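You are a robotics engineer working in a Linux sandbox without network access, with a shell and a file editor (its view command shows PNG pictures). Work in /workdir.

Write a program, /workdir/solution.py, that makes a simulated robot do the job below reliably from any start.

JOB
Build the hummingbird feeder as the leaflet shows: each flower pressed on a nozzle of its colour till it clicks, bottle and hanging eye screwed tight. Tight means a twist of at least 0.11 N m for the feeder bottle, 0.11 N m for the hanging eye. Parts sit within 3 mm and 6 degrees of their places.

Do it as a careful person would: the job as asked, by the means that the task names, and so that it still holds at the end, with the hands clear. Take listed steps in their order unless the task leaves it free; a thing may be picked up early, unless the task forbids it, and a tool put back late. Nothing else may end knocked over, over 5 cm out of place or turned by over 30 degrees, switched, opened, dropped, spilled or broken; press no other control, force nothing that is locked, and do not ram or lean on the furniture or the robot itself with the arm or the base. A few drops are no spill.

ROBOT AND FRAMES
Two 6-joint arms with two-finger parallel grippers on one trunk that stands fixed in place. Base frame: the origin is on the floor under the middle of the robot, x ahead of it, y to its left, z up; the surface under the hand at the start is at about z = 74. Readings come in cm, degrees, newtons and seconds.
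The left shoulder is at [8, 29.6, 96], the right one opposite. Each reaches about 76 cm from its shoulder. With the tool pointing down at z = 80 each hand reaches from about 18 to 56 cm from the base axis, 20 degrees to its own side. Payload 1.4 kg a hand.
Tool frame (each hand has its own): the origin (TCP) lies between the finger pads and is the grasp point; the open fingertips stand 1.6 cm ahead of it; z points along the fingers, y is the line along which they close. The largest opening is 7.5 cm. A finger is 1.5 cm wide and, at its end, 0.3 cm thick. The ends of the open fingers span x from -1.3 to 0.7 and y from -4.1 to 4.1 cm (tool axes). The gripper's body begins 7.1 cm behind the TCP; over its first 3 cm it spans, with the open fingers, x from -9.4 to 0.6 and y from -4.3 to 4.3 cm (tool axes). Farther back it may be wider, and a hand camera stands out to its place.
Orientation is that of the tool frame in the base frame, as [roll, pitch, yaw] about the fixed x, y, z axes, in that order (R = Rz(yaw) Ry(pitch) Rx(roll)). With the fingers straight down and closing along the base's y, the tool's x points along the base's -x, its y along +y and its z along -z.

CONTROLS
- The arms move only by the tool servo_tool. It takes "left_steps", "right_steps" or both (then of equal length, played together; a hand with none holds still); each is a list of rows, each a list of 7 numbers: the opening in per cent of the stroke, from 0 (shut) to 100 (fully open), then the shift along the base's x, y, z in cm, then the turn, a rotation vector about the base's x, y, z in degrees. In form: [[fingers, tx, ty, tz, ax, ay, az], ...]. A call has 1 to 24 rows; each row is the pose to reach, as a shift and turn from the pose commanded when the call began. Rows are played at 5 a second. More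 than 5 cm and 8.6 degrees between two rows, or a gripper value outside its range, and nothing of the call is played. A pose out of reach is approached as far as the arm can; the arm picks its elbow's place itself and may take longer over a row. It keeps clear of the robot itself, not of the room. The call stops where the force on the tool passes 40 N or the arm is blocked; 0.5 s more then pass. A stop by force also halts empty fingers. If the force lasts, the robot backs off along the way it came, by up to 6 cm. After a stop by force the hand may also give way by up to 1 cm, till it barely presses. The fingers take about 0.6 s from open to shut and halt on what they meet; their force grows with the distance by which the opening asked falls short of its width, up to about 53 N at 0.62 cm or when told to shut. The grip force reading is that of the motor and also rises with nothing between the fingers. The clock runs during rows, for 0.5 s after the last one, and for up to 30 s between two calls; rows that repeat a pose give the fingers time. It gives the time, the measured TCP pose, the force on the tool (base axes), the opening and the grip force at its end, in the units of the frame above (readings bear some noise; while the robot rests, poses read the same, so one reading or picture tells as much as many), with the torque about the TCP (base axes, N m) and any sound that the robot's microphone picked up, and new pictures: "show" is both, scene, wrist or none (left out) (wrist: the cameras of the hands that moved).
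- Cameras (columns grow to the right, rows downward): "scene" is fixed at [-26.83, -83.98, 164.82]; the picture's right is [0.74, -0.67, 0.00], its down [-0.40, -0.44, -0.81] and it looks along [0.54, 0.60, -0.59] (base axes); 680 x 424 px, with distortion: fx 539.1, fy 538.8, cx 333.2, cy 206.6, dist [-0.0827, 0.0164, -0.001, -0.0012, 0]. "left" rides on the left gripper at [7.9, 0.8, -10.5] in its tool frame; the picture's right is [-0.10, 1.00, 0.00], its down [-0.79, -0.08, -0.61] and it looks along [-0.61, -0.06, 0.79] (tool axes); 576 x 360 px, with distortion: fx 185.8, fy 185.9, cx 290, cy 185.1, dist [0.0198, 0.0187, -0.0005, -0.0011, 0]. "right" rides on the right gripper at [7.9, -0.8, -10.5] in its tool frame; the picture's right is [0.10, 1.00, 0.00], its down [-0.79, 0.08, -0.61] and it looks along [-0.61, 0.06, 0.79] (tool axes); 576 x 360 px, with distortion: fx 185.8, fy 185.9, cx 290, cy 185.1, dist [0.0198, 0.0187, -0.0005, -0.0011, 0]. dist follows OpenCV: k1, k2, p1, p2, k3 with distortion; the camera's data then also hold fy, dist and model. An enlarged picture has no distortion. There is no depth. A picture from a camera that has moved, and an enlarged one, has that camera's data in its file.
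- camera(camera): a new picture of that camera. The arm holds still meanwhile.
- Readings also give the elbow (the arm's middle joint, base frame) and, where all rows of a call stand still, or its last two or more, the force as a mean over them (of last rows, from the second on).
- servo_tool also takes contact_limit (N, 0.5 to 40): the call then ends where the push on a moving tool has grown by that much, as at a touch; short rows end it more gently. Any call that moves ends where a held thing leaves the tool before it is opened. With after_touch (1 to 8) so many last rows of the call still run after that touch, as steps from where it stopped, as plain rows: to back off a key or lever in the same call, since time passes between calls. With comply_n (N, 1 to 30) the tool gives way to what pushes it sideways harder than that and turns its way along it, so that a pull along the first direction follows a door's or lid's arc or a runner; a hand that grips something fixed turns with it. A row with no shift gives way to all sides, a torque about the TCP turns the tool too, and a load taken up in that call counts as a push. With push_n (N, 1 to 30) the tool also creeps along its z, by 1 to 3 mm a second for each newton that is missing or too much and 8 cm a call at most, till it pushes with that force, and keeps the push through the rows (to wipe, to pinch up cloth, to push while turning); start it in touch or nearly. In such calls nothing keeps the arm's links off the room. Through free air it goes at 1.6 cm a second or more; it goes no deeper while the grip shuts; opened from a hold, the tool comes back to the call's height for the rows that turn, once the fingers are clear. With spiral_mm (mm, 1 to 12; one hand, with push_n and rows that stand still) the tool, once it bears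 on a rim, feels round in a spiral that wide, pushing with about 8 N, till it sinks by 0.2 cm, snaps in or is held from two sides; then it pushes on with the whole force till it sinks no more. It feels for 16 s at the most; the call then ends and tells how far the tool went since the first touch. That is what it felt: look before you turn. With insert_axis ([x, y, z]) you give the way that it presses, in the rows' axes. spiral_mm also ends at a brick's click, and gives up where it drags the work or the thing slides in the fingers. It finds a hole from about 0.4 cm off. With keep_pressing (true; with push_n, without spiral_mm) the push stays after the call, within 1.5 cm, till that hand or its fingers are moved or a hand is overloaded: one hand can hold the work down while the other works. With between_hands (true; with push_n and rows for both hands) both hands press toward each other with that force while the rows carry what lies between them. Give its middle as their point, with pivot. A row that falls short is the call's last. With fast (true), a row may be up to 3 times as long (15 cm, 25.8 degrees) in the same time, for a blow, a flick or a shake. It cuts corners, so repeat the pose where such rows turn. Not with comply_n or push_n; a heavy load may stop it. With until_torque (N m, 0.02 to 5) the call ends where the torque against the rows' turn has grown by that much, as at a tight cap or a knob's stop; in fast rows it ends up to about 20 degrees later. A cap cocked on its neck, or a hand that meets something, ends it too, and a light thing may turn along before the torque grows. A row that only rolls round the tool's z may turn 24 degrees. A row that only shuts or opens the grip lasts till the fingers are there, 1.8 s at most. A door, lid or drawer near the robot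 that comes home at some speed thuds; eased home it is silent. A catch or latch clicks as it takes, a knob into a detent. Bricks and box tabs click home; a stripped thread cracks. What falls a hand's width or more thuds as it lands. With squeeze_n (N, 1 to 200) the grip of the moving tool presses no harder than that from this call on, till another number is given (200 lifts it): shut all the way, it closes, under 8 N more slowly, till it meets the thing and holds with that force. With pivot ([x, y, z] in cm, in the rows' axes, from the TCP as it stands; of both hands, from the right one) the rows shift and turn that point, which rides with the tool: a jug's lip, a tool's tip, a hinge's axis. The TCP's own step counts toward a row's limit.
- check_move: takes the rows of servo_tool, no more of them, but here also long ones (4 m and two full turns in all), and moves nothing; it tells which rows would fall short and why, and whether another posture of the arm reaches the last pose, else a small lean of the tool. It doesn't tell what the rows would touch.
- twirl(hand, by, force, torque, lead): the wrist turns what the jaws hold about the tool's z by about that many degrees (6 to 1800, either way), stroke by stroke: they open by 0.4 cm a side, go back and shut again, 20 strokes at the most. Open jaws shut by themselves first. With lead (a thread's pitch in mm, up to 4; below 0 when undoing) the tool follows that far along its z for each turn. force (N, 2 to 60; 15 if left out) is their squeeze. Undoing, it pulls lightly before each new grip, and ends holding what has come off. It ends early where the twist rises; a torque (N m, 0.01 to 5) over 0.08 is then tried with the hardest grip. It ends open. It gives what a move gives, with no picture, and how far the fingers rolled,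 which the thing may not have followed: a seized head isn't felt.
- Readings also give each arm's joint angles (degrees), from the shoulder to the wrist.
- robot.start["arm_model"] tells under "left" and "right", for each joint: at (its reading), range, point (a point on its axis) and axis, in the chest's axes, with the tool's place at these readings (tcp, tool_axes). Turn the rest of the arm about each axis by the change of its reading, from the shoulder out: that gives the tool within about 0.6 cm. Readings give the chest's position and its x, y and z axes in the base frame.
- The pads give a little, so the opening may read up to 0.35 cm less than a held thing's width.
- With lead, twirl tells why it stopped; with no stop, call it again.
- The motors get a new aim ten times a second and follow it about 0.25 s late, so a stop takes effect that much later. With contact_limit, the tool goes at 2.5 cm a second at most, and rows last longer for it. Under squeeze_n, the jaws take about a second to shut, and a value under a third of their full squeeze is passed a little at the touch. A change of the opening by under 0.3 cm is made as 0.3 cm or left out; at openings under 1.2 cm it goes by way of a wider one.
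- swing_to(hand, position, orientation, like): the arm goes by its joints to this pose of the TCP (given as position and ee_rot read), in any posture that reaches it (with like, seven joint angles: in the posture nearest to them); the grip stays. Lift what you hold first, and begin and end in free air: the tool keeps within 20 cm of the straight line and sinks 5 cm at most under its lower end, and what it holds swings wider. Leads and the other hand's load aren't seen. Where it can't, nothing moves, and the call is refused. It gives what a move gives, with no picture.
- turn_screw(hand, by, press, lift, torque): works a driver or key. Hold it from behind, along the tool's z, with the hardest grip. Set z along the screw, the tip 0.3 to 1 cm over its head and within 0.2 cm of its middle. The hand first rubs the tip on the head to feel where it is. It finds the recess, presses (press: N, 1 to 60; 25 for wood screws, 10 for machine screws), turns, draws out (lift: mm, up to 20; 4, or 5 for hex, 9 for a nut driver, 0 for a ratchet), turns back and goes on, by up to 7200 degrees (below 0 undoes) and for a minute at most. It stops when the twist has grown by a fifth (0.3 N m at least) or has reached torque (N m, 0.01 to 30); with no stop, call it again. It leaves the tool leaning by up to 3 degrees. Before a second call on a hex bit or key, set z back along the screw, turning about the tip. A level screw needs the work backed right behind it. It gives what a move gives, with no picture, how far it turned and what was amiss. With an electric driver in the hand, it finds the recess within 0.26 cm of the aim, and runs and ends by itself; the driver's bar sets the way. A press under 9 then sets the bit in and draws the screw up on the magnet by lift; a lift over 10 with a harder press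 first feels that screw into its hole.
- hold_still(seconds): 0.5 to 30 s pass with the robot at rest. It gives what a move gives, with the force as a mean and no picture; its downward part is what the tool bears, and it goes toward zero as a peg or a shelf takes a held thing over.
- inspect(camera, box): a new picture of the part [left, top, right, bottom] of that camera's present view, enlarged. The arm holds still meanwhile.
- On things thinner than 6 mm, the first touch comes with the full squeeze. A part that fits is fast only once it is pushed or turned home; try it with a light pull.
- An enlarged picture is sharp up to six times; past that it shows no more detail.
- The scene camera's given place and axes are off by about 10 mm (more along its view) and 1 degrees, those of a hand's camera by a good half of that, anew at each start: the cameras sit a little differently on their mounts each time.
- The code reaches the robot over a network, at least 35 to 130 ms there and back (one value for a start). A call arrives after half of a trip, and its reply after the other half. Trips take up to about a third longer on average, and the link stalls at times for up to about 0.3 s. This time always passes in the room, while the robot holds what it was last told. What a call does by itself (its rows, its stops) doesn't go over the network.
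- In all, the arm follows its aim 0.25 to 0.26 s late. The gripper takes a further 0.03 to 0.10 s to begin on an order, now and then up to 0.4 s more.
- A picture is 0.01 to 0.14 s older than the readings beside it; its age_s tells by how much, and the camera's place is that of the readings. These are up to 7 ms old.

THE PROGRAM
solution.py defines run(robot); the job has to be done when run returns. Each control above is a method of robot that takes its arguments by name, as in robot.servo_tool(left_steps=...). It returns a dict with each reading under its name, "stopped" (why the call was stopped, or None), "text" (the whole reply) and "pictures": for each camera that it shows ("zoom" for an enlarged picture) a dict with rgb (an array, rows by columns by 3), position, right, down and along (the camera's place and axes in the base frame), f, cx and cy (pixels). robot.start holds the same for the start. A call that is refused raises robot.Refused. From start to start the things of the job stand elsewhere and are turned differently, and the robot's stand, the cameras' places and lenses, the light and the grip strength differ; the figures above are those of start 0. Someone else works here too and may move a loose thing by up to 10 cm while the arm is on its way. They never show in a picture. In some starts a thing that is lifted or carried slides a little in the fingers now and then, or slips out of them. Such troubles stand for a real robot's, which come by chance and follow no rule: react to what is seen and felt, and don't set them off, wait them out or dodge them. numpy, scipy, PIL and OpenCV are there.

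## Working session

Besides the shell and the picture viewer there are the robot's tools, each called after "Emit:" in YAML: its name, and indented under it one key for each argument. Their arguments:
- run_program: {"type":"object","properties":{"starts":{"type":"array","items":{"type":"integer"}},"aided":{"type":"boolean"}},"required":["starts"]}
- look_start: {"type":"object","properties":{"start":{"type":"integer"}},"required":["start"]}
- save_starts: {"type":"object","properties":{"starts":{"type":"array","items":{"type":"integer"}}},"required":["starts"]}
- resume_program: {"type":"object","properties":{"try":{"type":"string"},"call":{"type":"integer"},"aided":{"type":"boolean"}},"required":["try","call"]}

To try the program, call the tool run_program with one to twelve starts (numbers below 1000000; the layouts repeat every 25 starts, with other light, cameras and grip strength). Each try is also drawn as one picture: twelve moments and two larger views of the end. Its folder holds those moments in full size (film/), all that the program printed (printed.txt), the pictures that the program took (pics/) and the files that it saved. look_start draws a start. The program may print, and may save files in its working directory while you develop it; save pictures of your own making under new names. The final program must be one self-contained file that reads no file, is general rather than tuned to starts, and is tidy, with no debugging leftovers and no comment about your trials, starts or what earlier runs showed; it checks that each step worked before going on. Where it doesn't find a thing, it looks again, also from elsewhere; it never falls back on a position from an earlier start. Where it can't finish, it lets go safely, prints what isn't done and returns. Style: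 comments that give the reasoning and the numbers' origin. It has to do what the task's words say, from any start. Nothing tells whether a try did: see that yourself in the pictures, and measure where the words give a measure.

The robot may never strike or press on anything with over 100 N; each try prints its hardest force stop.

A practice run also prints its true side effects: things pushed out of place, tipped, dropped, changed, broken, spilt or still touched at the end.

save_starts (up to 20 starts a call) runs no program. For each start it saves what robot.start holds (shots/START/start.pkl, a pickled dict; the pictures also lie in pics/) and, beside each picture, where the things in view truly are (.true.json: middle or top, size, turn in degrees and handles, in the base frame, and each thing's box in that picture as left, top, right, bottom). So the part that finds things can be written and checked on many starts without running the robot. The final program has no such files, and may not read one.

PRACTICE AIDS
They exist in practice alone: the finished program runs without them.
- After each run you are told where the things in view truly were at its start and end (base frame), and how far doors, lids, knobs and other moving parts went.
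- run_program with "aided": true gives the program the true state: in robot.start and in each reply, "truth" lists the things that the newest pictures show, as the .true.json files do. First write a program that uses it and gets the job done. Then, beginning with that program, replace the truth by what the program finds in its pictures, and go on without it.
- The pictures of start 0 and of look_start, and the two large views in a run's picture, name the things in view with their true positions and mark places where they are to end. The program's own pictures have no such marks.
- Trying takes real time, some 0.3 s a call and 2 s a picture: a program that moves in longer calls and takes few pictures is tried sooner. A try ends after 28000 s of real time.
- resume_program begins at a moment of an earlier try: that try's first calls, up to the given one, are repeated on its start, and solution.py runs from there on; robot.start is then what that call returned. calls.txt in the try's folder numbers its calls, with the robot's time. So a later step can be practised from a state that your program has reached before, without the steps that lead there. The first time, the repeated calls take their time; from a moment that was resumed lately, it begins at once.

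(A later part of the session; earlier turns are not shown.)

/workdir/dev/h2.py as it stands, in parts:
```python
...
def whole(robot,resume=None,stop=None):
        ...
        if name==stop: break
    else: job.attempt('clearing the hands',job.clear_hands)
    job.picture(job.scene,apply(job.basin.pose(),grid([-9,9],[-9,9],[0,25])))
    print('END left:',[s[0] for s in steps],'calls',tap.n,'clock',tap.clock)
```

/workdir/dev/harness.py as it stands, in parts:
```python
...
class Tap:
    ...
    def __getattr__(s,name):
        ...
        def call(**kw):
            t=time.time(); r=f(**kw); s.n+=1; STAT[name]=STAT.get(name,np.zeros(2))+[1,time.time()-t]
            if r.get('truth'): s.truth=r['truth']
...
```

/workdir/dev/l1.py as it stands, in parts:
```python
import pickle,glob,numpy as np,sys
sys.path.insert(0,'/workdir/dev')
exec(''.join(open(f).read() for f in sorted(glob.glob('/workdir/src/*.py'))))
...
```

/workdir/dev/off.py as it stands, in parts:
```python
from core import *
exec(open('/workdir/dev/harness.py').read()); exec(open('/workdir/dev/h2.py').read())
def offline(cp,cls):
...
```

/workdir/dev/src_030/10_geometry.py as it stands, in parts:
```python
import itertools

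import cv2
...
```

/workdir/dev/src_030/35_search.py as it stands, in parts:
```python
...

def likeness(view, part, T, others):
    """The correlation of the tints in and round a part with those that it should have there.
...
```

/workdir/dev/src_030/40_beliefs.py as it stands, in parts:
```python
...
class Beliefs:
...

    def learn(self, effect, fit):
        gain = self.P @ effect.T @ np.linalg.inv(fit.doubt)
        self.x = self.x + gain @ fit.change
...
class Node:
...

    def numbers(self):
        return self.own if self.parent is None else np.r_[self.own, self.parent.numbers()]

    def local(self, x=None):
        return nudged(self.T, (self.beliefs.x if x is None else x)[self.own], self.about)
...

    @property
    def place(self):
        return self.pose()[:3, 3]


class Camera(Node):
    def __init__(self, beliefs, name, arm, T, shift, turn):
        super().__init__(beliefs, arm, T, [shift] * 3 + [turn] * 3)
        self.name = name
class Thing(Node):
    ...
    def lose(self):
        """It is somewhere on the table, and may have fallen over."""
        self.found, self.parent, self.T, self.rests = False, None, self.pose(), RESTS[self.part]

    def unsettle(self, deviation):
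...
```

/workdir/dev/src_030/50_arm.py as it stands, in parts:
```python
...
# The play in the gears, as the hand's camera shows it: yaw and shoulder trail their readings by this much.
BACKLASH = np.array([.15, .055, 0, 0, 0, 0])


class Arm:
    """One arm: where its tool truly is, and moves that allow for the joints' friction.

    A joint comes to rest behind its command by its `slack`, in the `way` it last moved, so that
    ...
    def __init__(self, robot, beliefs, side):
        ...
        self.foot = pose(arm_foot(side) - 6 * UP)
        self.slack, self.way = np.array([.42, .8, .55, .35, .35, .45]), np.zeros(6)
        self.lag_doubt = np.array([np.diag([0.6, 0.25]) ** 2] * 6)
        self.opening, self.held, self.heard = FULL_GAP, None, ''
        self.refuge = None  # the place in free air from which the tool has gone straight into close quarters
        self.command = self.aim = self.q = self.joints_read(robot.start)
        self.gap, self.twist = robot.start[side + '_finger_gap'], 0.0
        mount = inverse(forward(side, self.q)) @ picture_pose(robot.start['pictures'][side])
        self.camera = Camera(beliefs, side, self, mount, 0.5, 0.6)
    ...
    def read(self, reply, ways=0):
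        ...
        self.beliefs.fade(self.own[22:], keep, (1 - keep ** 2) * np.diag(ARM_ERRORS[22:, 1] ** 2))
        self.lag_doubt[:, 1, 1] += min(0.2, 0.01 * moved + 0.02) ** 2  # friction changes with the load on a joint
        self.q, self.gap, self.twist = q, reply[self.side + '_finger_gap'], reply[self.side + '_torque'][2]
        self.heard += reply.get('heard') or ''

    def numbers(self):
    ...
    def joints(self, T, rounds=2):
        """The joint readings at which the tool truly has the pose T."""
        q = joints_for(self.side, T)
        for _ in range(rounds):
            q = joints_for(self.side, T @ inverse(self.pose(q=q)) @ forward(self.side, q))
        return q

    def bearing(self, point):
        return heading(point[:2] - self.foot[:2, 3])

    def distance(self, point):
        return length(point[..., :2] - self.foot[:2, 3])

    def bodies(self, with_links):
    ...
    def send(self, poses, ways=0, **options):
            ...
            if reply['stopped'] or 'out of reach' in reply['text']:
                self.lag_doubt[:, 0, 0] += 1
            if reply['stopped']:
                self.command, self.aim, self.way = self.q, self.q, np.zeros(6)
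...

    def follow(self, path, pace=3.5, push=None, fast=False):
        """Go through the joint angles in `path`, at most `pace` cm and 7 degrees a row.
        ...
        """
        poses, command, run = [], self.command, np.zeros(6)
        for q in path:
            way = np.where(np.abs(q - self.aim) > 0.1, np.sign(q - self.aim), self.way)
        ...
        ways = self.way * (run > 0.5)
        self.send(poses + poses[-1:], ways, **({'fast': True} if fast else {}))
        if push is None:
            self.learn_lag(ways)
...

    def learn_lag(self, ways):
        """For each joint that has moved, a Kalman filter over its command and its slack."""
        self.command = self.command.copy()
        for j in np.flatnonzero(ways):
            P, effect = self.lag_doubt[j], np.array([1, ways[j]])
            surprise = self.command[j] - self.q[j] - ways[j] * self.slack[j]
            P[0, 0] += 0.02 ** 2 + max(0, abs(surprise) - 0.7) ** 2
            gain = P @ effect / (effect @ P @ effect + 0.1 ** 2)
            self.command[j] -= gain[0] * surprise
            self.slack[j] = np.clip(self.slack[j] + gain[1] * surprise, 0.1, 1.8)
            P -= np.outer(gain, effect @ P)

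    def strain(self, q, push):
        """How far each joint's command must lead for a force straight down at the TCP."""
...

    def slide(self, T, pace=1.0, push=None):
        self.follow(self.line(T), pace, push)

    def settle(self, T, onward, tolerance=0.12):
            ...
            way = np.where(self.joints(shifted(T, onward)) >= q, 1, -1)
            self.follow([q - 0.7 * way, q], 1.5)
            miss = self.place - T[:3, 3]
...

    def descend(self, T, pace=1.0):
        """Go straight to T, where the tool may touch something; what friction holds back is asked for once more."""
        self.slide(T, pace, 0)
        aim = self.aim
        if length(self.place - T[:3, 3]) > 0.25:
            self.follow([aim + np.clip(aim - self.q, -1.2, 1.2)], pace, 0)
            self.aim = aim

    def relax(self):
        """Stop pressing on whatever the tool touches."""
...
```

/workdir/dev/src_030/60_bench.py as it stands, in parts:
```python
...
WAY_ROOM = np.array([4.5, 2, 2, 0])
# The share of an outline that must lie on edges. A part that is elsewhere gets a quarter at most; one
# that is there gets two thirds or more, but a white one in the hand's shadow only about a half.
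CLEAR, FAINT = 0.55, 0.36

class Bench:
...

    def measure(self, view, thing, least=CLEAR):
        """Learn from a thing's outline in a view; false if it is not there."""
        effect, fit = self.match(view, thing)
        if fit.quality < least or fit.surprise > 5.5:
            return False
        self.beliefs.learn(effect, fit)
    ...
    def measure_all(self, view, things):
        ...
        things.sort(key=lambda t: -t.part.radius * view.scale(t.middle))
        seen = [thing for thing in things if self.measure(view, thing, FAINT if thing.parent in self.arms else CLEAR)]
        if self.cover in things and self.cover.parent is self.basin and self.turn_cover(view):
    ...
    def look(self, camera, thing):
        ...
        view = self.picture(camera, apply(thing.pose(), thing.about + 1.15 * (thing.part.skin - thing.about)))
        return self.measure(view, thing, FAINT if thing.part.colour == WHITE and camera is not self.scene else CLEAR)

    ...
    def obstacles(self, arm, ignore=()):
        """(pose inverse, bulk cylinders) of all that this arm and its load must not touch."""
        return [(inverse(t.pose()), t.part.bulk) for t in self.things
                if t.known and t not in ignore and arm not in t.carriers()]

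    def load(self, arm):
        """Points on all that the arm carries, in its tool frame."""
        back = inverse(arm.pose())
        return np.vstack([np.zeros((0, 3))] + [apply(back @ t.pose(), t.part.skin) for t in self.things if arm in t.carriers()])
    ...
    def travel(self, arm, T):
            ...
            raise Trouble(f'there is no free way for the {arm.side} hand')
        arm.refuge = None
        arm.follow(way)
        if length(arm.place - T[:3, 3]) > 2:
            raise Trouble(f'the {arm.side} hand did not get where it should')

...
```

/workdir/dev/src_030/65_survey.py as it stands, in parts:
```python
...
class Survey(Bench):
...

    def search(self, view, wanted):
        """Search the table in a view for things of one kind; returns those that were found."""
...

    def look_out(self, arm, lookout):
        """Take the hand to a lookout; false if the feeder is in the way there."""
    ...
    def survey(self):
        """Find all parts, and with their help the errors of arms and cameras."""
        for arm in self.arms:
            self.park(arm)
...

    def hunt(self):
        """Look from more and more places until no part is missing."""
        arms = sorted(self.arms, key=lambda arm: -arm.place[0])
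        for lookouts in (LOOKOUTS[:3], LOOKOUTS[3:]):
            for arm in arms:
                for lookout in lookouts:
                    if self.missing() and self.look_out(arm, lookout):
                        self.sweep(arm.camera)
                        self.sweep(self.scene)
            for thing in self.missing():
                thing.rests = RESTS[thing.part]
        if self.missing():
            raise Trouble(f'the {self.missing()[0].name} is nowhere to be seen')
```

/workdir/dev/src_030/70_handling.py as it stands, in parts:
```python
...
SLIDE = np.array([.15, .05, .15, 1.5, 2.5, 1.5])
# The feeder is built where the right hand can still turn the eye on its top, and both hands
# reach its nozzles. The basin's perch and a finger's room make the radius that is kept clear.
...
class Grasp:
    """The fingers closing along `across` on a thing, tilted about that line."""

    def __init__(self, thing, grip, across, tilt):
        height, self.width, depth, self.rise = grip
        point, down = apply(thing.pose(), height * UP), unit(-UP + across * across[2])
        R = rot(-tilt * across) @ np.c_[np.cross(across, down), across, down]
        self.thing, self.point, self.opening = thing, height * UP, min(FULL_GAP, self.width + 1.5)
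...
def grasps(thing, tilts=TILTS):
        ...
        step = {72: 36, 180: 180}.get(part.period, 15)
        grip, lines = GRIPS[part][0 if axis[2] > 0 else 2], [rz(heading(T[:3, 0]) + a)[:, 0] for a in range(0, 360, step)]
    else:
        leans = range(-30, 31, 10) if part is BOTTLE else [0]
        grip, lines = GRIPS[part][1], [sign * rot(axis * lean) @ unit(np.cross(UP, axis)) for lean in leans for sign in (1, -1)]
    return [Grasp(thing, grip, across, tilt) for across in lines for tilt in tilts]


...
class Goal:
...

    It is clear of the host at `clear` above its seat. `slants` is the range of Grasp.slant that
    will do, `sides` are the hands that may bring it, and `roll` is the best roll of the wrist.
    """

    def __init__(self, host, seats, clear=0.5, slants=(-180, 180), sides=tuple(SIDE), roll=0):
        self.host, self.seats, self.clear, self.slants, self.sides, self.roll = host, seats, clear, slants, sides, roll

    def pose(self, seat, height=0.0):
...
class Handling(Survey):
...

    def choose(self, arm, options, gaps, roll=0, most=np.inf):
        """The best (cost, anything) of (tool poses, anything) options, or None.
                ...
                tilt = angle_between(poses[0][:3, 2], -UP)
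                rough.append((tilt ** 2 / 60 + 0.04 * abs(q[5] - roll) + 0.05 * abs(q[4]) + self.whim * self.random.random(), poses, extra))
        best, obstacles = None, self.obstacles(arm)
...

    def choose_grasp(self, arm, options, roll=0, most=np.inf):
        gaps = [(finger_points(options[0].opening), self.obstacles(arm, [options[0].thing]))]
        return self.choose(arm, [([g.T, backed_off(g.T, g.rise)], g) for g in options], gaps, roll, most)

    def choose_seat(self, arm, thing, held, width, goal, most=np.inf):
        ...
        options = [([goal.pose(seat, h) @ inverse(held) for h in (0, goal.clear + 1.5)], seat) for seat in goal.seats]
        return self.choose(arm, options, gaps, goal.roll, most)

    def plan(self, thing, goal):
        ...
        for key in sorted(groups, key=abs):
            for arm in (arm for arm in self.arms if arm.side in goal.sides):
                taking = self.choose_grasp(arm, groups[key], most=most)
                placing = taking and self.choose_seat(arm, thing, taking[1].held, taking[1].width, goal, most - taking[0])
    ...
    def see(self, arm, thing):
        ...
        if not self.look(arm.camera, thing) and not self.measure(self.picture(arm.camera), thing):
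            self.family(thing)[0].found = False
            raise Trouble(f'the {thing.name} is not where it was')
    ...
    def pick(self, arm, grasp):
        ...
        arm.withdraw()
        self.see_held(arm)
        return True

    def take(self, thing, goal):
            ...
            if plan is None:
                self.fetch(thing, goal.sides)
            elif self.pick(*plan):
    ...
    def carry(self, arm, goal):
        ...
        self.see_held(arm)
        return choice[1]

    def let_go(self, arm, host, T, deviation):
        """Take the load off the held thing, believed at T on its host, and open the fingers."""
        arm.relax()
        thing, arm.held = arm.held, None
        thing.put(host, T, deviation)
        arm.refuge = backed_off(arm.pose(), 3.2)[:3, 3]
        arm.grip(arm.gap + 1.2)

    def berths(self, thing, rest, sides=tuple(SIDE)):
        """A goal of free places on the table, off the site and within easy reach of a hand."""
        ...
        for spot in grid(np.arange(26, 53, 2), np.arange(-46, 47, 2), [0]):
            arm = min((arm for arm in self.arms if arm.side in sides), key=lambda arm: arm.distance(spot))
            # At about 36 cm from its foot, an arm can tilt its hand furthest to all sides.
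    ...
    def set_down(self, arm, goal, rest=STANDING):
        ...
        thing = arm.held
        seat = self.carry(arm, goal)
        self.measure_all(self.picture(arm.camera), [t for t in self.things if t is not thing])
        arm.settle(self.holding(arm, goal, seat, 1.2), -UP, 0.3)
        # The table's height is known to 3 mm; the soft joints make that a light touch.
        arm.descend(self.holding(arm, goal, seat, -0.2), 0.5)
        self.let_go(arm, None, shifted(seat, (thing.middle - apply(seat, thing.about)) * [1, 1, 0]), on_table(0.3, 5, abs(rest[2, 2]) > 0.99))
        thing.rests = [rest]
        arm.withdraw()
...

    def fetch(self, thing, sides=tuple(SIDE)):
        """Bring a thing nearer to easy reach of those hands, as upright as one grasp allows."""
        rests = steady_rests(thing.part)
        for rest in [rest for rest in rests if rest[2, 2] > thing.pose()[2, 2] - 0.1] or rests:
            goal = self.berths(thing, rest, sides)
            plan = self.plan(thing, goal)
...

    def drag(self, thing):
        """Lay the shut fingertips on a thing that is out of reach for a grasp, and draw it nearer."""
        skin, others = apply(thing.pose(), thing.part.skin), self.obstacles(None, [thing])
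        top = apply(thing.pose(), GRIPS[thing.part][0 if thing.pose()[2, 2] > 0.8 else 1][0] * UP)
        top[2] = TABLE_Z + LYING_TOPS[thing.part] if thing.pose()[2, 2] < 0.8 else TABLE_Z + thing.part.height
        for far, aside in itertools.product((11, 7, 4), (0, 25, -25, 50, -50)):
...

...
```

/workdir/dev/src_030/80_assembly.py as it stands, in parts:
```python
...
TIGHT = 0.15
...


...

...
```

```bash
cd /workdir; cat > /tmp/e1.py <<'E'
import sys; sys.path.insert(0,'/workdir/dev')
from ed import *
edit('src/50_arm.py',
("BACKLASH = np.array([.15, .055, 0, 0, 0, 0])\n", """BACKLASH = np.array([.15, .055, 0, 0, 0, 0])
# How far friction usually holds each joint behind its command, from the readings of free moves.
SLACK = np.array([.3, .85, .42, .38, .28, .35])
# The soft arm swings on after a sudden halt, so the last row of a fine move is split in these shares.
EASING = (.55, .82, .95)
"""),
("""        self.slack, self.way = np.array([.42, .8, .55, .35, .35, .45]), np.zeros(6)
        self.lag_doubt = np.array([np.diag([0.6, 0.25]) ** 2] * 6)
""","""        self.way, self.lag = np.zeros(6), Beliefs()
        self.command_error, self.slack_error = self.lag.add([.4] * 3 + [.8] * 3), self.lag.add([.22] * 6)
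"""),
("""        self.lag_doubt[:, 1, 1] += min(0.2, 0.01 * moved + 0.02) ** 2  # friction changes with the load on a joint
""","""        # Sag and friction change with the load on the joints.
        keep = np.exp(-moved / 60)
        self.lag.fade(self.slack_error, keep, (1 - keep ** 2) * 0.22 ** 2 * np.eye(6))
        self.lag.fade(self.command_error, 1, (0.0015 * moved + 0.025) ** 2 * np.eye(6))
"""),
("""    def numbers(self):
        return self.own

""","""    @property
    def slack(self):
        return np.clip(SLACK + self.lag.x[self.slack_error], 0.05, 1.6)

    def numbers(self):
        return self.own

"""),
("""        \"\"\"The joint readings at which the tool truly has the pose T.\"\"\"
        q = joints_for(self.side, T)
        for _ in range(rounds):
            q = joints_for(self.side, T @ inverse(self.pose(q=q)) @ forward(self.side, q))
        return q
""","""        \"\"\"The joint readings at which the tool truly has the pose T.

        High up, the wrist cannot pitch far enough; the tool then leans out a little, to keep its place.
        \"\"\"
        q, lean = joints_for(self.side, T), 0
        for _ in range(rounds):
            q = joints_for(self.side, T @ inverse(self.pose(q=q)) @ forward(self.side, q))
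        while q[3] > JOINT_HIGH[3] and lean < 8:
            T, lean = nudged(T, np.r_[0, 0, 0, -rz(q[0])[:, 1]]), lean + 1
            q = joints_for(self.side, T @ inverse(self.pose(q=q)) @ forward(self.side, q))
        return q
"""),
("""                self.lag_doubt[:, 0, 0] += 1
""","""                self.lag.fade(self.command_error, 1, np.eye(6))
"""),
("def follow(self, path, pace=3.5, push=None, fast=False):","def follow(self, path, pace=3.5, push=None, eased=False, fast=False):"),
("        poses, command, run = [], self.command, np.zeros(6)\n","        poses, command, run = [forward(self.side, self.command)], self.command, np.zeros(6)\n"),
("""        self.send(poses + poses[-1:], ways, **({'fast': True} if fast else {}))
""","""        end = [nudged(poses[-2], share * change_between(*poses[-2:])) for share in EASING if eased] + [poses[-1]] * 2
        self.send(poses[1:-1] + end, ways, **({'fast': True} if fast else {}))
"""),
("""    def slide(self, T, pace=1.0, push=None):
        self.follow(self.line(T), pace, push)
""","""    def slide(self, T, pace=1.0, push=None, eased=False):
        self.follow(self.line(T), pace, push, eased)
"""),
("self.follow([q - 0.7 * way, q], 1.5)","self.follow([q - 0.7 * way, q], 1.5, eased=True)"),
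)
between('src/50_arm.py','    def learn_lag','    def strain','''    def learn_lag(self, ways):
        """Correct the command and the slack of the joints that moved by where the tool has come to rest."""
        here, command = forward(self.side, self.q), forward(self.side, self.command)
        J = slopes(lambda q: change_between(here, forward(self.side, q)), self.q)
        effect = np.c_[np.eye(6), -J * ways]
        # Even the same move ends 1 mm and 0.15 degrees a joint apart; a joint at rest is anywhere in its slack.
        noise = np.diag([.1] * 3 + [.05] * 3) ** 2 + (J * np.where(ways, .15, 1.5 * self.slack) ** 2) @ J.T
        self.lag.weigh(effect, change_between(command, forward(self.side, self.q + ways * self.slack)), noise)
        self.command = joints_for(self.side, nudged(command, self.lag.x[self.command_error]))
        self.lag.x[self.command_error] = 0

''')
between('src/50_arm.py','    def descend','    def relax','''    def descend(self, T, pace=1.0):
        """Go straight to T, where the tool may touch something; what it falls short by is asked for once more."""
        way = unit(T[:3, 3] - self.place)
        self.slide(T, pace, 0, eased=True)
        short = (T[:3, 3] - self.place) @ way
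        if short > 0.25:
            self.slide(shifted(T, way * min(short, 0.6)), pace, 0, eased=True)

''')
edit('src/40_beliefs.py',
("""    def learn(self, effect, fit):
""","""    def weigh(self, effect, surprise, noise):
        \"\"\"Take in a measurement that is off its expected value by `surprise`.\"\"\"
        gain = self.P @ effect.T @ np.linalg.inv(effect @ self.P @ effect.T + noise)
        self.x = self.x + gain @ surprise
        self.P = self.P - gain @ effect @ self.P

    def learn(self, effect, fit):
        \"\"\"Take in a Fit, which has already weighed its picture against the doubt.\"\"\"
"""),
("""        \"\"\"It is somewhere on the table, and may have fallen over.\"\"\"
        self.found, self.parent, self.T, self.rests = False, None, self.pose(), RESTS[self.part]
""","""        \"\"\"It is somewhere else, and may have fallen over.\"\"\"
        self.put(None, self.pose(), np.zeros(6))
        self.found, self.rests = False, RESTS[self.part]
"""))
edit('src/60_bench.py',
("""# The share of an outline that must lie on edges. A part that is elsewhere gets a quarter at most; one
# that is there gets two thirds or more, but a white one in the hand's shadow only about a half.
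""","""# The share of an outline that must lie on edges. A part that is elsewhere gets a quarter at most; one
# that is there gets two thirds or more, but in the shadow of hand or hood only about a half.
"""),
("""    def measure(self, view, thing, least=CLEAR):
        \"\"\"Learn from a thing's outline in a view; false if it is not there.\"\"\"
        effect, fit = self.match(view, thing)
        if fit.quality < least or fit.surprise > 5.5:
""","""    def measure(self, view, thing, shaded=False):
        \"\"\"Learn from a thing's outline in a view; false if it is not there.\"\"\"
        effect, fit = self.match(view, thing)
        shaded = shaded or thing.parent in self.arms or (fit.count > 120 and len(self.family(thing)) > 1)
        if fit.quality < (FAINT if shaded else CLEAR) or fit.surprise > 5.5:
"""),
("self.measure(view, thing, FAINT if thing.parent in self.arms else CLEAR)]","self.measure(view, thing)]"),
("self.measure(view, thing, FAINT if thing.part.colour == WHITE and camera is not self.scene else CLEAR)","self.measure(view, thing, thing.part.colour == WHITE and camera is not self.scene)"),
("""        \"\"\"(pose inverse, bulk cylinders) of all that this arm and its load must not touch.\"\"\"
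        return [(inverse(t.pose()), t.part.bulk) for t in self.things
                if t.known and t not in ignore and arm not in t.carriers()]
""","""        \"\"\"(pose inverse, bulk cylinders) of all that this arm and its load must not touch.

        What is on the feeder counts even while the feeder is searched for, as it is likely to be near.
        \"\"\"
        return [(inverse(t.pose()), t.part.bulk) for t in self.things
                if t.found and t not in ignore and arm not in t.carriers()]
"""),
("""        arm.refuge = None
        arm.follow(way)
        if length(arm.place - T[:3, 3]) > 2:
""","""        arm.refuge, back = None, way[-2::-1] + [arm.q]
        arm.follow(way)
        if length(arm.place - T[:3, 3]) > 2:
            arm.follow(back, push=0)
"""))
E
python3 /tmp/e1.py; python3 - <<'E'
exec(''.join(open(f).read() for f in sorted(__import__('glob').glob('/workdir/src/*.py'))))
np.set_printoptions(precision=1,suppress=True)
T=pose([30.5,-8,101],hand_axes(42)); print(joints_for('right',T)); q=joints_for('right',T)
print(joints_for('right',nudged(T,np.r_[0,0,0,-rz(q[0])[:,1]])))
E
```

```text
[41.9 23.6 69.1 87.3 -0.   0.1]
[41.9 22.6 70.4 86.   0.   0.1]
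```

```bash
cd /workdir; cat > /tmp/e2.py <<'E'
import sys; sys.path.insert(0,'/workdir/dev')
from ed import *
edit('src/10_geometry.py',("import itertools\n","import contextlib\nimport itertools\n"))
edit('src/50_arm.py',
("""        self.opening, self.held, self.heard = FULL_GAP, None, ''
""","""        self.opening, self.held = FULL_GAP, None
        self.home = False  # whether the held part is, or may be, fast on the feeder
"""),
("        self.heard += reply.get('heard') or ''\n","        self.home = self.home or 'snap' in (reply.get('heard') or '')\n"),
("""                self.aim = self.q
                raise Trouble(f'the {self.held.name} has left the {self.side} hand')
""","""                thing, self.held, self.aim = self.held, None, self.q
                thing.lose()
                raise Trouble(f'the {thing.name} has left the {self.side} hand')
"""))
between('src/35_search.py','def likeness',None,'''def likeness(view, part, T, others, riders):
    """The correlation of the tints in and round a part with those that it should add to the picture.

    It is 0 if more than a quarter of the part is hidden or outside the picture.
    """
    corners, margin = view.pixels(apply(T, part.skin)), 0.8 * view.scale(T[:3, 3]) + 2
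    pixels = grid(*np.linspace(corners.min(0) - margin, corners.max(0) + margin, 44).T)
    rays, shown = view.rays(pixels), view.shows(pixels, 0)
    distance, colour, tints = cast([(part.solids, T)] + [(solids, T @ U) for solids, U in riders], view.place, rays)
    other_distance, other_colour, behind = cast(others, view.place, rays)
    inside = colour != GROUND
    free = shown & ((other_distance > distance) | (other_colour == GROUND))
    around = shown & ~inside & (other_colour != UNKNOWN)
    if (free & inside).sum() <= 0.75 * inside.sum() or around.sum() < 10:
        return 0.0
    seen, expected = sample(view.tints, pixels[None])[0] - behind, (tints - behind) * inside[:, None]
    seen = seen - np.median(seen[around], 0)
    seen[~inside, 2] = np.maximum(seen[~inside, 2], 0)  # a shadow beside the part does not speak against it
    weights = [1, 1, 0.7]  # sun and shadow make brightness less telling than colour
    return unit((seen[free] * weights).ravel()) @ unit((expected[free] * weights).ravel())


def sighting(view, part, rest, place, others, riders=(), sway=2):
    """(score, pose, rest) of a part that rests with its middle near a place, turned in any way.

    `riders` are the bodies that sit on the part, in its frame; `sway` is the doubt of its tilt.
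    """
    def fit_near(T, doubt):
        return Fit(view, part.solids, part.middle, T, doubt, others + [(solids, T @ U) for solids, U in riders])

    period = part.period if abs(rest[2, 2]) > 0.99 else 360
    count = max(1, int(np.ceil(period / 40)))
    place = view.at_height(view.pixels(place), apply(rest, part.middle)[2])
    # A camera that is two degrees off misjudges the distance of a place on the table by 5 %.
    doubt = np.diag([0.2 + 0.1 * max(2 * part.radius, part.height)] * 3 + [sway, sway, 1 + period / count / 4]) ** 2
    doubt[:3, :3] += np.outer(place - view.place, place - view.place) * 0.05 ** 2
    turns = [pose(R=rz(period * k / count)) @ rest for k in range(count)]
    best = max((fit_near(shifted(T, place - apply(T, part.middle)), doubt) for T in turns), key=lambda fit: fit.quality)
    best = max(best, fit_near(best.T, doubt / 4), key=lambda fit: fit.quality)
    return best.quality + likeness(view, part, best.T, others, riders), best.T, rest
''')
between('src/65_survey.py','    def search','    def look_out','''    def search(self, view, wanted, heaped):
        """Search a view for things of one kind, either on the open table or `heaped` on and against
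        other things; returns those that were found."""
        part, found = wanted[0].part, []
        for place in blobs(view, part, apply(wanted[0].rests[-1], part.middle)[2])[:10]:
            # A patch belongs to the thing that was right there, else to one that is missing, else
            # to the nearest one, which someone may have moved by 10 cm.
            claims = {t: length((t.middle - place)[:2]) if t.found else 3.5 for t in wanted if t not in found}
            thing = min(claims, key=claims.get, default=None)
            if thing is None or claims[thing] > 14 or view.scale(place) < (6 if part is EYE else 3.3):
                continue
            family, ray = self.family(thing), unit(place - view.place)
            others, obstacles = self.bodies(view.camera, family), self.obstacles(None, family)
            (distance,), (colour,), _ = cast(others, view.place, ray[None])
            crowded = colour != GROUND or distance_to(obstacles, place[None]) < 0.5
            if crowded != heaped or colour in (UNKNOWN, DARK) or colour == part.colour != RED:
                continue
            lift = heaped * max(0, view.place[2] + distance * ray[2] - TABLE_Z) * UP
            riders = [(t.part.solids, inverse(thing.pose()) @ t.pose()) for t in family[1:]]
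            score, T, rest = max((sighting(view, part, shifted(rest, lift), place, others, riders, 10 if heaped else 2)
                                  for rest in thing.rests), key=lambda sighted: sighted[0])
            # The feeder is like nothing else, but its flowers may have turned with it.
            if score > LEAST_SCORE[part] - 0.3 * bool(riders) - 0.1 * heaped:
                self.adopt(view, thing, T, rest)
                found.append(thing)
        return found

    def adopt(self, view, thing, T, rest):
        """Believe that a thing is where the view seems to show it at T, in a rest unless it may lean on another thing."""
        upright = abs(rest[2, 2]) > 0.99
        rested = pose(R=rz(heading(T[:3, 0] * rest[0, 0] if upright else T[:3, 2]))) @ rest
        middle = apply(rested, thing.about)
        rested = shifted(rested, view.at_height(view.pixels(apply(T, thing.about)), middle[2]) - middle)
        family = self.family(thing)
        if len(family) == 1 and distance_to(self.obstacles(None, family), apply(rested, thing.part.skin)) < 0.5:
            thing.put(None, rested, [10, 10, 1, 10, 10, 20])
        else:
            thing.put(None, rested, on_table(10, 20, upright))
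            thing.rests = [min(RESTS[thing.part], key=lambda other: abs(other[2, 2] - rest[2, 2]))]
        effect, fit = self.match(view, thing, T)
        if fit.count:
            self.beliefs.learn(effect, fit)

    def update(self, view, heaped=False):
        """Measure all that a view shows, and search it for what is missing or has been moved."""
        seen = self.measure_all(view, self.things)
        if heaped and self.cover.parent is self.basin:
            self.turn_cover(view)
        for part in LEAST_SCORE:
            loose = self.missing() if heaped else [t for t in self.things if t.parent is None and t not in seen]
            wanted = [thing for thing in loose if thing.part is part]
            if wanted:
                view.T = view.camera.pose()
                seen += self.search(view, wanted, heaped)

    def sweep(self, camera, only_missing=True, heaped=False):
        """Go over the table with a camera: one plain picture, then patch by patch."""
        if camera is not self.scene:
            self.update(self.picture(camera), heaped)
        for patch in PATCHES:
            lens = self.lens(camera)
            if (self.missing() or not only_missing) and lens.shows(lens.pixels(patch.mean(0))):
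                self.update(self.picture(camera, patch), heaped)

''')
between('src/65_survey.py','    def hunt',None,'''    def hunt(self):
        """Look from more and more places until no part is missing; at last also on top of other things."""
        arms = sorted(self.arms, key=lambda arm: -arm.place[0])
        for lookouts, heaped in ((LOOKOUTS[:3], False), (LOOKOUTS[3:], False), (LOOKOUTS, True)):
            for arm in arms:
                for lookout in lookouts:
                    if self.missing() and self.look_out(arm, lookout):
                        self.sweep(arm.camera, heaped=heaped)
                        self.sweep(self.scene, heaped=heaped)
            for thing in self.missing():
                thing.rests = RESTS[thing.part]
        if self.missing():
            raise Trouble(f'the {self.missing()[0].name} is nowhere to be seen')
''')
edit('src/70_handling.py',
('''    """The fingers closing along `across` on a thing, tilted about that line."""

    def __init__(self, thing, grip, across, tilt):
        height, self.width, depth, self.rise = grip
        point, down = apply(thing.pose(), height * UP), unit(-UP + across * across[2])
''','''    """The fingers closing along `across` on a thing, tilted about that line from pointing `down`."""

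    def __init__(self, thing, grip, down, across, tilt):
        height, self.width, depth, self.rise = grip
        point, down = apply(thing.pose(), height * UP), unit(down - across * (across @ down))
'''),
("""        grip, lines = GRIPS[part][0 if axis[2] > 0 else 2], [rz(heading(T[:3, 0]) + a)[:, 0] for a in range(0, 360, step)]
""","""        grip, down = GRIPS[part][0 if axis[2] > 0 else -1], -axis * np.sign(axis[2])
        lines = [T[:3, :3] @ rz(turn)[:, 0] for turn in range(0, 360, step)]
"""),
("""        grip, lines = GRIPS[part][1], [sign * rot(axis * lean) @ unit(np.cross(UP, axis)) for lean in leans for sign in (1, -1)]
    return [Grasp(thing, grip, across, tilt) for across in lines for tilt in tilts]
""","""        grip, down = GRIPS[part][:2][-1], -UP
        lines = [sign * rot(axis * lean) @ unit(np.cross(UP, axis)) for lean in leans for sign in (1, -1)]
    return [Grasp(thing, grip, down, across, tilt) for across in lines for tilt in tilts]
"""),
('''    It is clear of the host at `clear` above its seat. `slants` is the range of Grasp.slant that
    will do, `sides` are the hands that may bring it, and `roll` is the best roll of the wrist.
    """

    def __init__(self, host, seats, clear=0.5, slants=(-180, 180), sides=tuple(SIDE), roll=0):
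        self.host, self.seats, self.clear, self.slants, self.sides, self.roll = host, seats, clear, slants, sides, roll
''','''    It is clear of the host at `clear` above its seat. `slants` is the range of Grasp.slant that will do.
    """

    def __init__(self, host, seats, clear=0.5, slants=(-180, 180)):
        self.host, self.seats, self.clear, self.slants = host, seats, clear, slants
'''),
("def choose(self, arm, options, gaps, roll=0, most=np.inf):","def choose(self, arm, options, gaps, most=np.inf):"),
("0.04 * abs(q[5] - roll)","0.04 * abs(q[5])"),
("def choose_grasp(self, arm, options, roll=0, most=np.inf):","def choose_grasp(self, arm, options, most=np.inf):"),
("for g in options], gaps, roll, most)","for g in options], gaps, most)"),
("gaps, goal.roll, most)","gaps, most)"),
("for arm in (arm for arm in self.arms if arm.side in goal.sides):","for arm in self.arms:"),
("self.choose_grasp(arm, groups[key], most=most)","self.choose_grasp(arm, groups[key], most)"),
("self.family(thing)[0].found = False","self.family(thing)[0].lose()"),
("self.fetch(thing, goal.sides)","self.fetch(thing)"),
("""        self.see_held(arm)
        return choice[1]
""","""        return choice[1]
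"""),
('''    def let_go(self, arm, host, T, deviation):
        """Take the load off the held thing, believed at T on its host, and open the fingers."""
        arm.relax()
        thing, arm.held = arm.held, None
        thing.put(host, T, deviation)
        arm.refuge = backed_off(arm.pose(), 3.2)[:3, 3]
        arm.grip(arm.gap + 1.2)
''','''    def let_go(self, arm, thing, host, T, deviation):
        """Take the load off the held thing, believed at T on its host, and open the fingers."""
        thing.put(host, T, deviation)
        arm.held, arm.refuge = None, backed_off(arm.pose(), 3.2)[:3, 3]
        arm.relax()
        arm.grip(arm.gap + 1.2)
'''),
("def berths(self, thing, rest, sides=tuple(SIDE)):","def berths(self, thing, rest):"),
("min((arm for arm in self.arms if arm.side in sides), key=","min(self.arms, key="),
("""        seat = self.carry(arm, goal)
        self.measure_all(""","""        seat = self.carry(arm, goal)
        with contextlib.suppress(Trouble):  # however it sits in the fingers, it has to be put down
            self.see_held(arm)
        self.measure_all("""),
("""        self.let_go(arm, None, shifted(seat, (thing.middle - apply(seat, thing.about)) * [1, 1, 0]), on_table(0.3, 5, abs(rest[2, 2]) > 0.99))
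""","""        seat = shifted(seat, (thing.middle - apply(seat, thing.about)) * [1, 1, 0])
        self.let_go(arm, thing, None, seat, on_table(0.3, 5, abs(rest[2, 2]) > 0.99))
"""),
('''    def fetch(self, thing, sides=tuple(SIDE)):
        """Bring a thing nearer to easy reach of those hands, as upright as one grasp allows."""''','''    def fetch(self, thing):
        """Bring a thing into easy reach, as upright as one grasp allows."""'''),
("goal = self.berths(thing, rest, sides)","goal = self.berths(thing, rest)"),
("""# The feeder is built where""","""# Ways to lay the shut fingers on a thing: how far beyond its middle the tips go, tilts and rolls.
# Under the flat of a finger that lies almost level, a flower cannot tip over. Steep tips must
# press a little beyond its middle, or the friction on the table tips it towards the hand.
DRAGS = [(1.2, (68, 64), (90, -90)), (.6, (68, 64), (90, -90)), (.35, (20, 30, 40, 50), (0, 90, -90))]
DRAG_PUSH = 2.5
# The feeder is built where"""))
between('src/70_handling.py','    def drag',None,'''    def drag(self, thing):
        """Lay the shut fingers on a thing that is out of reach for a grasp, and draw it nearer."""
        part, T, others = thing.part, thing.pose(), self.obstacles(None, [thing])
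        lying = abs(T[2, 2]) < 0.8
        top = apply(T, GRIPS[part][:2][-lying][0] * UP)
        top[2] = TABLE_Z + LYING_TOPS.get(part, 0) if lying else apply(T, part.skin)[:, 2].max()
        ways = itertools.product(DRAGS, (11, 7, 4), (0, 25, -25, 50, -50), sorted(self.arms, key=lambda arm: arm.distance(top)))
        for (beyond, tilts, rolls), far, aside, arm in ways:
            bearing = arm.bearing(top)
            pull = -far * rz(bearing + aside)[:, 0]
            if min(distance_to(others, apply(T, part.skin) + pull * share) for share in (0.33, 0.67, 1)) > 0.8:
                turns = [hand_axes(bearing + swing, tilt) @ rz(roll) for swing in (0, 15, -15) for tilt in tilts for roll in rolls]
                poses = [pose(top - beyond * unit(pull) - lowest_tip(R), R) for R in turns]
                options = [([U, backed_off(U, 2.2), shifted(U, pull / 2), shifted(U, pull)], U) for U in poses]
                choice = self.choose(arm, options, [(finger_points(0), others)])
                if choice:
                    return self.draw(arm, thing, choice[1], pull)
        raise Trouble(f'the {thing.name} is out of reach')

    def draw(self, arm, thing, T, pull):
        self.take_turn(arm)
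        offset, arm.opening = T[:3, 3] - thing.middle, 4.0
        self.travel(arm, backed_off(T, 2.2))
        self.see(arm, thing)
        arm.settle(pose(thing.middle + offset + 1.2 * UP, T[:3, :3]), -UP, 0.3)
        arm.refuge = arm.place + UP
        self.see(arm, thing)
        arm.grip(0)
        arm.descend(pose(thing.middle + offset - 0.2 * UP, T[:3, :3]), 0.4)
        start = arm.pose()
        arm.slide(start, 0.5, DRAG_PUSH)
        arm.slide(shifted(start, pull), 0.8, DRAG_PUSH)
        moved = shifted(thing.pose(), (arm.place - start[:3, 3]) * [1, 1, 0])
        thing.put(None, moved, on_table(1, 20, abs(moved[2, 2]) > 0.8))
        arm.refuge = arm.place + 2.5 * UP
        arm.relax()
        arm.withdraw()
        arm.grip(4.0)
        self.see(arm, thing)
''')
p='src/80_assembly.py'
edit(p,
("""        self.running = {BOTTLE: [], EYE: []}
""","""        self.running = {BOTTLE: [], EYE: []}
        self.mounting = None
"""),
("""            crowd = sum(20 + max(0, SITE_RADIUS - gap) for gap in self.gaps_round(spot).values() if gap < SITE_RADIUS)
""","""            crowd = sum((1000 if thing is self.dish else 20) + SITE_RADIUS - gap
                        for thing, gap in self.gaps_round(spot).items() if gap < SITE_RADIUS)
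"""),
("""            if gap < SITE_RADIUS - 1:
                self.fetch(thing, ('right',) if thing is self.bottle else tuple(SIDE))
""","""            if gap < SITE_RADIUS - 1 and thing is not self.dish:
                self.fetch(thing)
"""),
("def goal_for(self, thing, host, places=((0, 0, 0),), **limits):","def goal_for(self, thing, host, slants, places=((0, 0, 0),)):"),
("clear - start, **limits)","clear - start, slants)"))
between(p,'    def see_feeder','    def jostle','''    def see_feeder(self, arm):
        """Measure the feeder and the held part together, from the hand and from the scene camera."""
        feeder, held = self.family(self.basin), [arm.held] if arm.held else []
        points = np.vstack([apply(t.pose(), t.part.skin) for t in feeder + held])
        views = self.picture(arm.camera), self.picture(self.scene, points)
        for _ in range(2):
            seen = [thing for view in views for thing in self.measure_all(view, feeder + held)]
            if set(seen) & set(feeder):
                return seen
            self.jostle(1.5)
        self.basin.lose()
        raise Trouble('the feeder is not where it was')

''')
between(p,'    def thread_on','    def height_of','''    def mount(self, thing, goal, lower, sure):
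        """Aim a part at its post, nozzle or stem and `lower` it until that says that it is on; returns the arm.

        Its height is then known to within `sure`. A part that may be fast on the feeder is let go
        there whatever goes wrong, or the hand would carry the feeder off.
        """
        arm = self.take(thing, goal)
        arm.home, self.mounting = False, (thing, goal)
        seat = self.carry(arm, goal)
        try:
            for aim in PECKS:
                self.see_held(arm)
                self.align(arm, goal, seat, aim)
                self.jostle(0.1)
                arm.home = lower(arm, goal, seat, aim)
                if arm.home:
                    return arm
                arm.slide(self.holding(arm, goal, seat, goal.clear + 1))
                self.jostle(0.2)
            raise Trouble(f'the {thing.name} does not find its hole')
        finally:
            if arm.home:
                turn = rz(heading((inverse(goal.host.pose()) @ thing.pose())[:3, 0]))
                self.let_go(arm, thing, goal.host, pose(seat[:3, 3], turn), [.06, .06, sure, 1, 1, 3])
                self.jostle(0.3)
                arm.withdraw()

''')
edit(p,
("""            goal = self.goal_for(thing, host, slants=(-22, 55))
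            arm = self.take(thing, goal)
            seat = self.carry(arm, goal)
            self.thread_on(arm, goal, seat, self.slip_on)
            self.leave(arm, goal, seat)
""","""            arm = self.mount(thing, self.goal_for(thing, host, (-22, 55)), self.slip_on, 0.25)
"""),
("""                if 'snap' not in arm.heard:
                    arm.slide(T, 0.5, push)
        return 'snap' in arm.heard
""","""                if not arm.home:
                    arm.slide(T, 0.5, push)
        return arm.home
"""),
("""        goal = self.goal_for(flower, self.cover, self.free_nozzles(part), slants=(-12, 22))
        arm = self.take(flower, goal)
        seat, arm.heard = self.carry(arm, goal), ''
        try:
            self.thread_on(arm, goal, seat, self.press_on)
        finally:
            if 'snap' in arm.heard:
                self.leave(arm, goal, seat, 0.03)
        self.see_feeder(arm)
""","""        goal = self.goal_for(flower, self.cover, (-12, 22), self.free_nozzles(part))
        self.see_feeder(self.mount(flower, goal, self.press_on, 0.03))
"""),
("""        if arm.held is None:
            self.regrip(arm, thing)
""","""        self.regrip(arm, thing)
"""),
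("self.let_go(arm, host, pose(z * UP, turn)","self.let_go(arm, thing, host, pose(z * UP, turn)"),
("""        if twist < TIGHT and height > SEATS[part][2] - 0.25:
            self.regrip(arm, thing)
            raise Trouble(f'the {thing.name} only spins on top of its thread')
""",""),
("""            self.start_thread(thing, host)
""","""            # The bottle is stood up first; the lying eye can only be brought from the side.
            goal = self.goal_for(thing, host, (-12, 12) if part is BOTTLE else (-88, 88))
            self.turned[part], self.running[part] = 0, []
            self.height_of(self.mount(thing, goal, self.touch_on, 0.1), thing)
"""))
between(p,'    def touch_on','    def tighten','''    def touch_on(self, arm, goal, seat, aim):
        """Set the part on the start of its thread and try a light pull: if the thread has taken, the feeder comes along."""
        arm.home = True
        arm.descend(shifted(self.holding(arm, goal, seat, -0.4), aim), 0.25)
        low, stand = arm.pose(), self.basin.pose()
        arm.slide(shifted(low, 1.2 * UP), 0.4, 0, eased=True)
        self.basin.unsettle([.25, .25, .5, 1, 1, 0])
        try:
            self.see_feeder(arm)
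            arm.home = self.basin.place[2] - stand[2, 3] > 0.3 * (arm.place[2] - low[2, 3])
        finally:
            if arm.home:
                arm.descend(shifted(low, -0.1 * UP), 0.4)
            self.basin.put(None, stand, on_table(0.3, 0))
        return arm.home

''')
between(p,'    def recover','    def steps','''    def free_hands(self):
        """Take the hands back from whatever they touch, and put down what they hold."""
        for arm in self.arms:
            if arm.held is not None:
                with contextlib.suppress(Trouble):  # the fingers meet if the thing is gone
                    arm.grip(0)
            if arm.refuge is not None:
                arm.relax()
                if arm.held is None:
                    arm.grip(max(arm.opening, arm.gap + 1.2, 3))
                arm.withdraw()
        for arm in self.arms:
            if arm.held is not None:
                self.update(self.picture(arm.camera))
                self.sweep(self.scene)
                self.put_away(arm)

    def put_away(self, arm):
        """Put the held thing on the table, as upright as the grip allows, or else tilted as it is."""
        thing, T = arm.held, arm.held.pose()
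        as_it_is = pose((TABLE_Z + T[2, 3] - apply(T, thing.part.skin)[:, 2].min()) * UP, rz(-heading(T[:3, 2])) @ T[:3, :3])
        for rest in steady_rests(thing.part) + [as_it_is]:
            goal = self.berths(thing, rest)
            if self.choose_seat(arm, thing, thing.local(), arm.gap, goal):
                return self.set_down(arm, goal, rest)
        raise Trouble(f'no place is found for the {thing.name}')

    def look_on_seat(self, camera, thing, goal):
        """A part that has left the hand may have dropped over its post or stem."""
        T = goal.pose(goal.seats[0])
        view = self.picture(camera, apply(T, thing.part.skin))
        score, U, _ = sighting(view, thing.part, pose(T[2, 3] * UP), apply(T, thing.about), self.bodies(camera))
        if score > SEATED_SCORE and length(np.subtract(*view.pixels([U[:3, 3], T[:3, 3]]))) < view.scale(T[:3, 3]):
            turn = rz(heading((inverse(goal.host.pose()) @ U)[:3, 0]))
            thing.put(goal.host, pose(goal.seats[0][:3, 3], turn), [.06, .06, .4, 1, 1, 10])

    def recover(self):
        """After a failure: hands back and empty, and every part found again."""
        self.free_hands()
        for camera in [arm.camera for arm in self.arms if arm.place[0] > 22] + [self.scene]:
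            if camera is not self.scene:
                self.update(self.picture(camera))
            if self.mounting and self.mounting[0] in self.missing() and self.mounting[0] not in self.flowers:
                self.look_on_seat(camera, *self.mounting)
        self.hunt()

''')
between(p,'    def clear_hands',None,'''    def clear_hands(self):
        for self.whim in (0, 10, 20):
            try:
                self.free_hands()
                for arm in sorted(self.arms, key=lambda arm: -arm.place[0]):
                    self.park(arm)
                return
            except Trouble as trouble:
                print(f'clearing the hands: {trouble}')


def run(robot):
    job = Assembly(robot)
    steps = job.steps()
    while steps and job.attempt(*steps[0]):
        steps.pop(0)
    job.clear_hands()
    print('Not done: ' + ', '.join(step[0] for step in steps) if steps else 'The feeder is built.')
''')
edit(p,("TRIES = 8\n","# The least score of a sighting right on a part's seat, where little else can be.\nSEATED_SCORE = 1.15\nTRIES = 8\n"))
edit('dev/h2.py',("    else: job.attempt('clearing the hands',job.clear_hands)\n","    if not steps or name!=stop: job.clear_hands()\n"))
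edit('dev/harness.py',("s.n+=1; STAT","s.n+=1; assert s.n<1700,'too many calls'; STAT"))
E
python3 /tmp/e2.py; dev/mk f1.py; cat dev/core.py | head -40
```

```text
import glob,pickle,sys,time
exec(''.join(open(f).read() for f in sorted(glob.glob('/workdir/src/*.py'))))
np.set_printoptions(precision=2,suppress=True,linewidth=200)
from mont import mont
ALL={p.name:p for p in (BASIN,COVER,HOOD,BOTTLE,CUP,EYE,YELLOW_FLOWER,WHITE_FLOWER)}
class Fixed:
    def __init__(s,T,name='x'): s.T,s.name=T,name
    def pose(s,x=None): return s.T
def view_of(pic,T=None):
    v=View(pic,Fixed(picture_pose(pic) if T is None else T)); v.raw=pic['rgb']; return v
def others_of(sh):
    return [(ALL[b].solids if isinstance(b,str) else [Block(c,co) if k=='Block' else Lathe(c,pr,T2) for k,c,co,pr,T2 in b],T) for b,T in sh['others']]
def crop(view,fit,size=330,label='',span=None):
    c=apply(fit.T,fit.about); o=fit.outline(); U=view.pixels(apply(fit.T,o.local)); u=view.pixels(c)
    if len(o): u=(U.min(0)+U.max(0))/2; span=span or np.ptp(U,axis=0).max()*1.15+8
    k=size/(span or 60); M=np.array([[k,0,size/2-k*u[0]],[0,k,size/2-k*u[1]]]); im=cv2.warpAffine(view.raw[...,::-1],M,(size,size),flags=cv2.INTER_CUBIC)
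    if len(o):
        E,w=o.edges(U,2.)
        for p,ok in zip(U@M[:,:2].T+M[:,2],(length(E-U)<fit.tolerance*1.3)&(w>.3)): cv2.circle(im,(int(p[0]*16),int(p[1]*16)),16,(0,255,0) if ok else (255,0,255),-1,cv2.LINE_AA,4)
    cv2.putText(im,label,(4,14),0,.45,(0,255,255),1); return im
```

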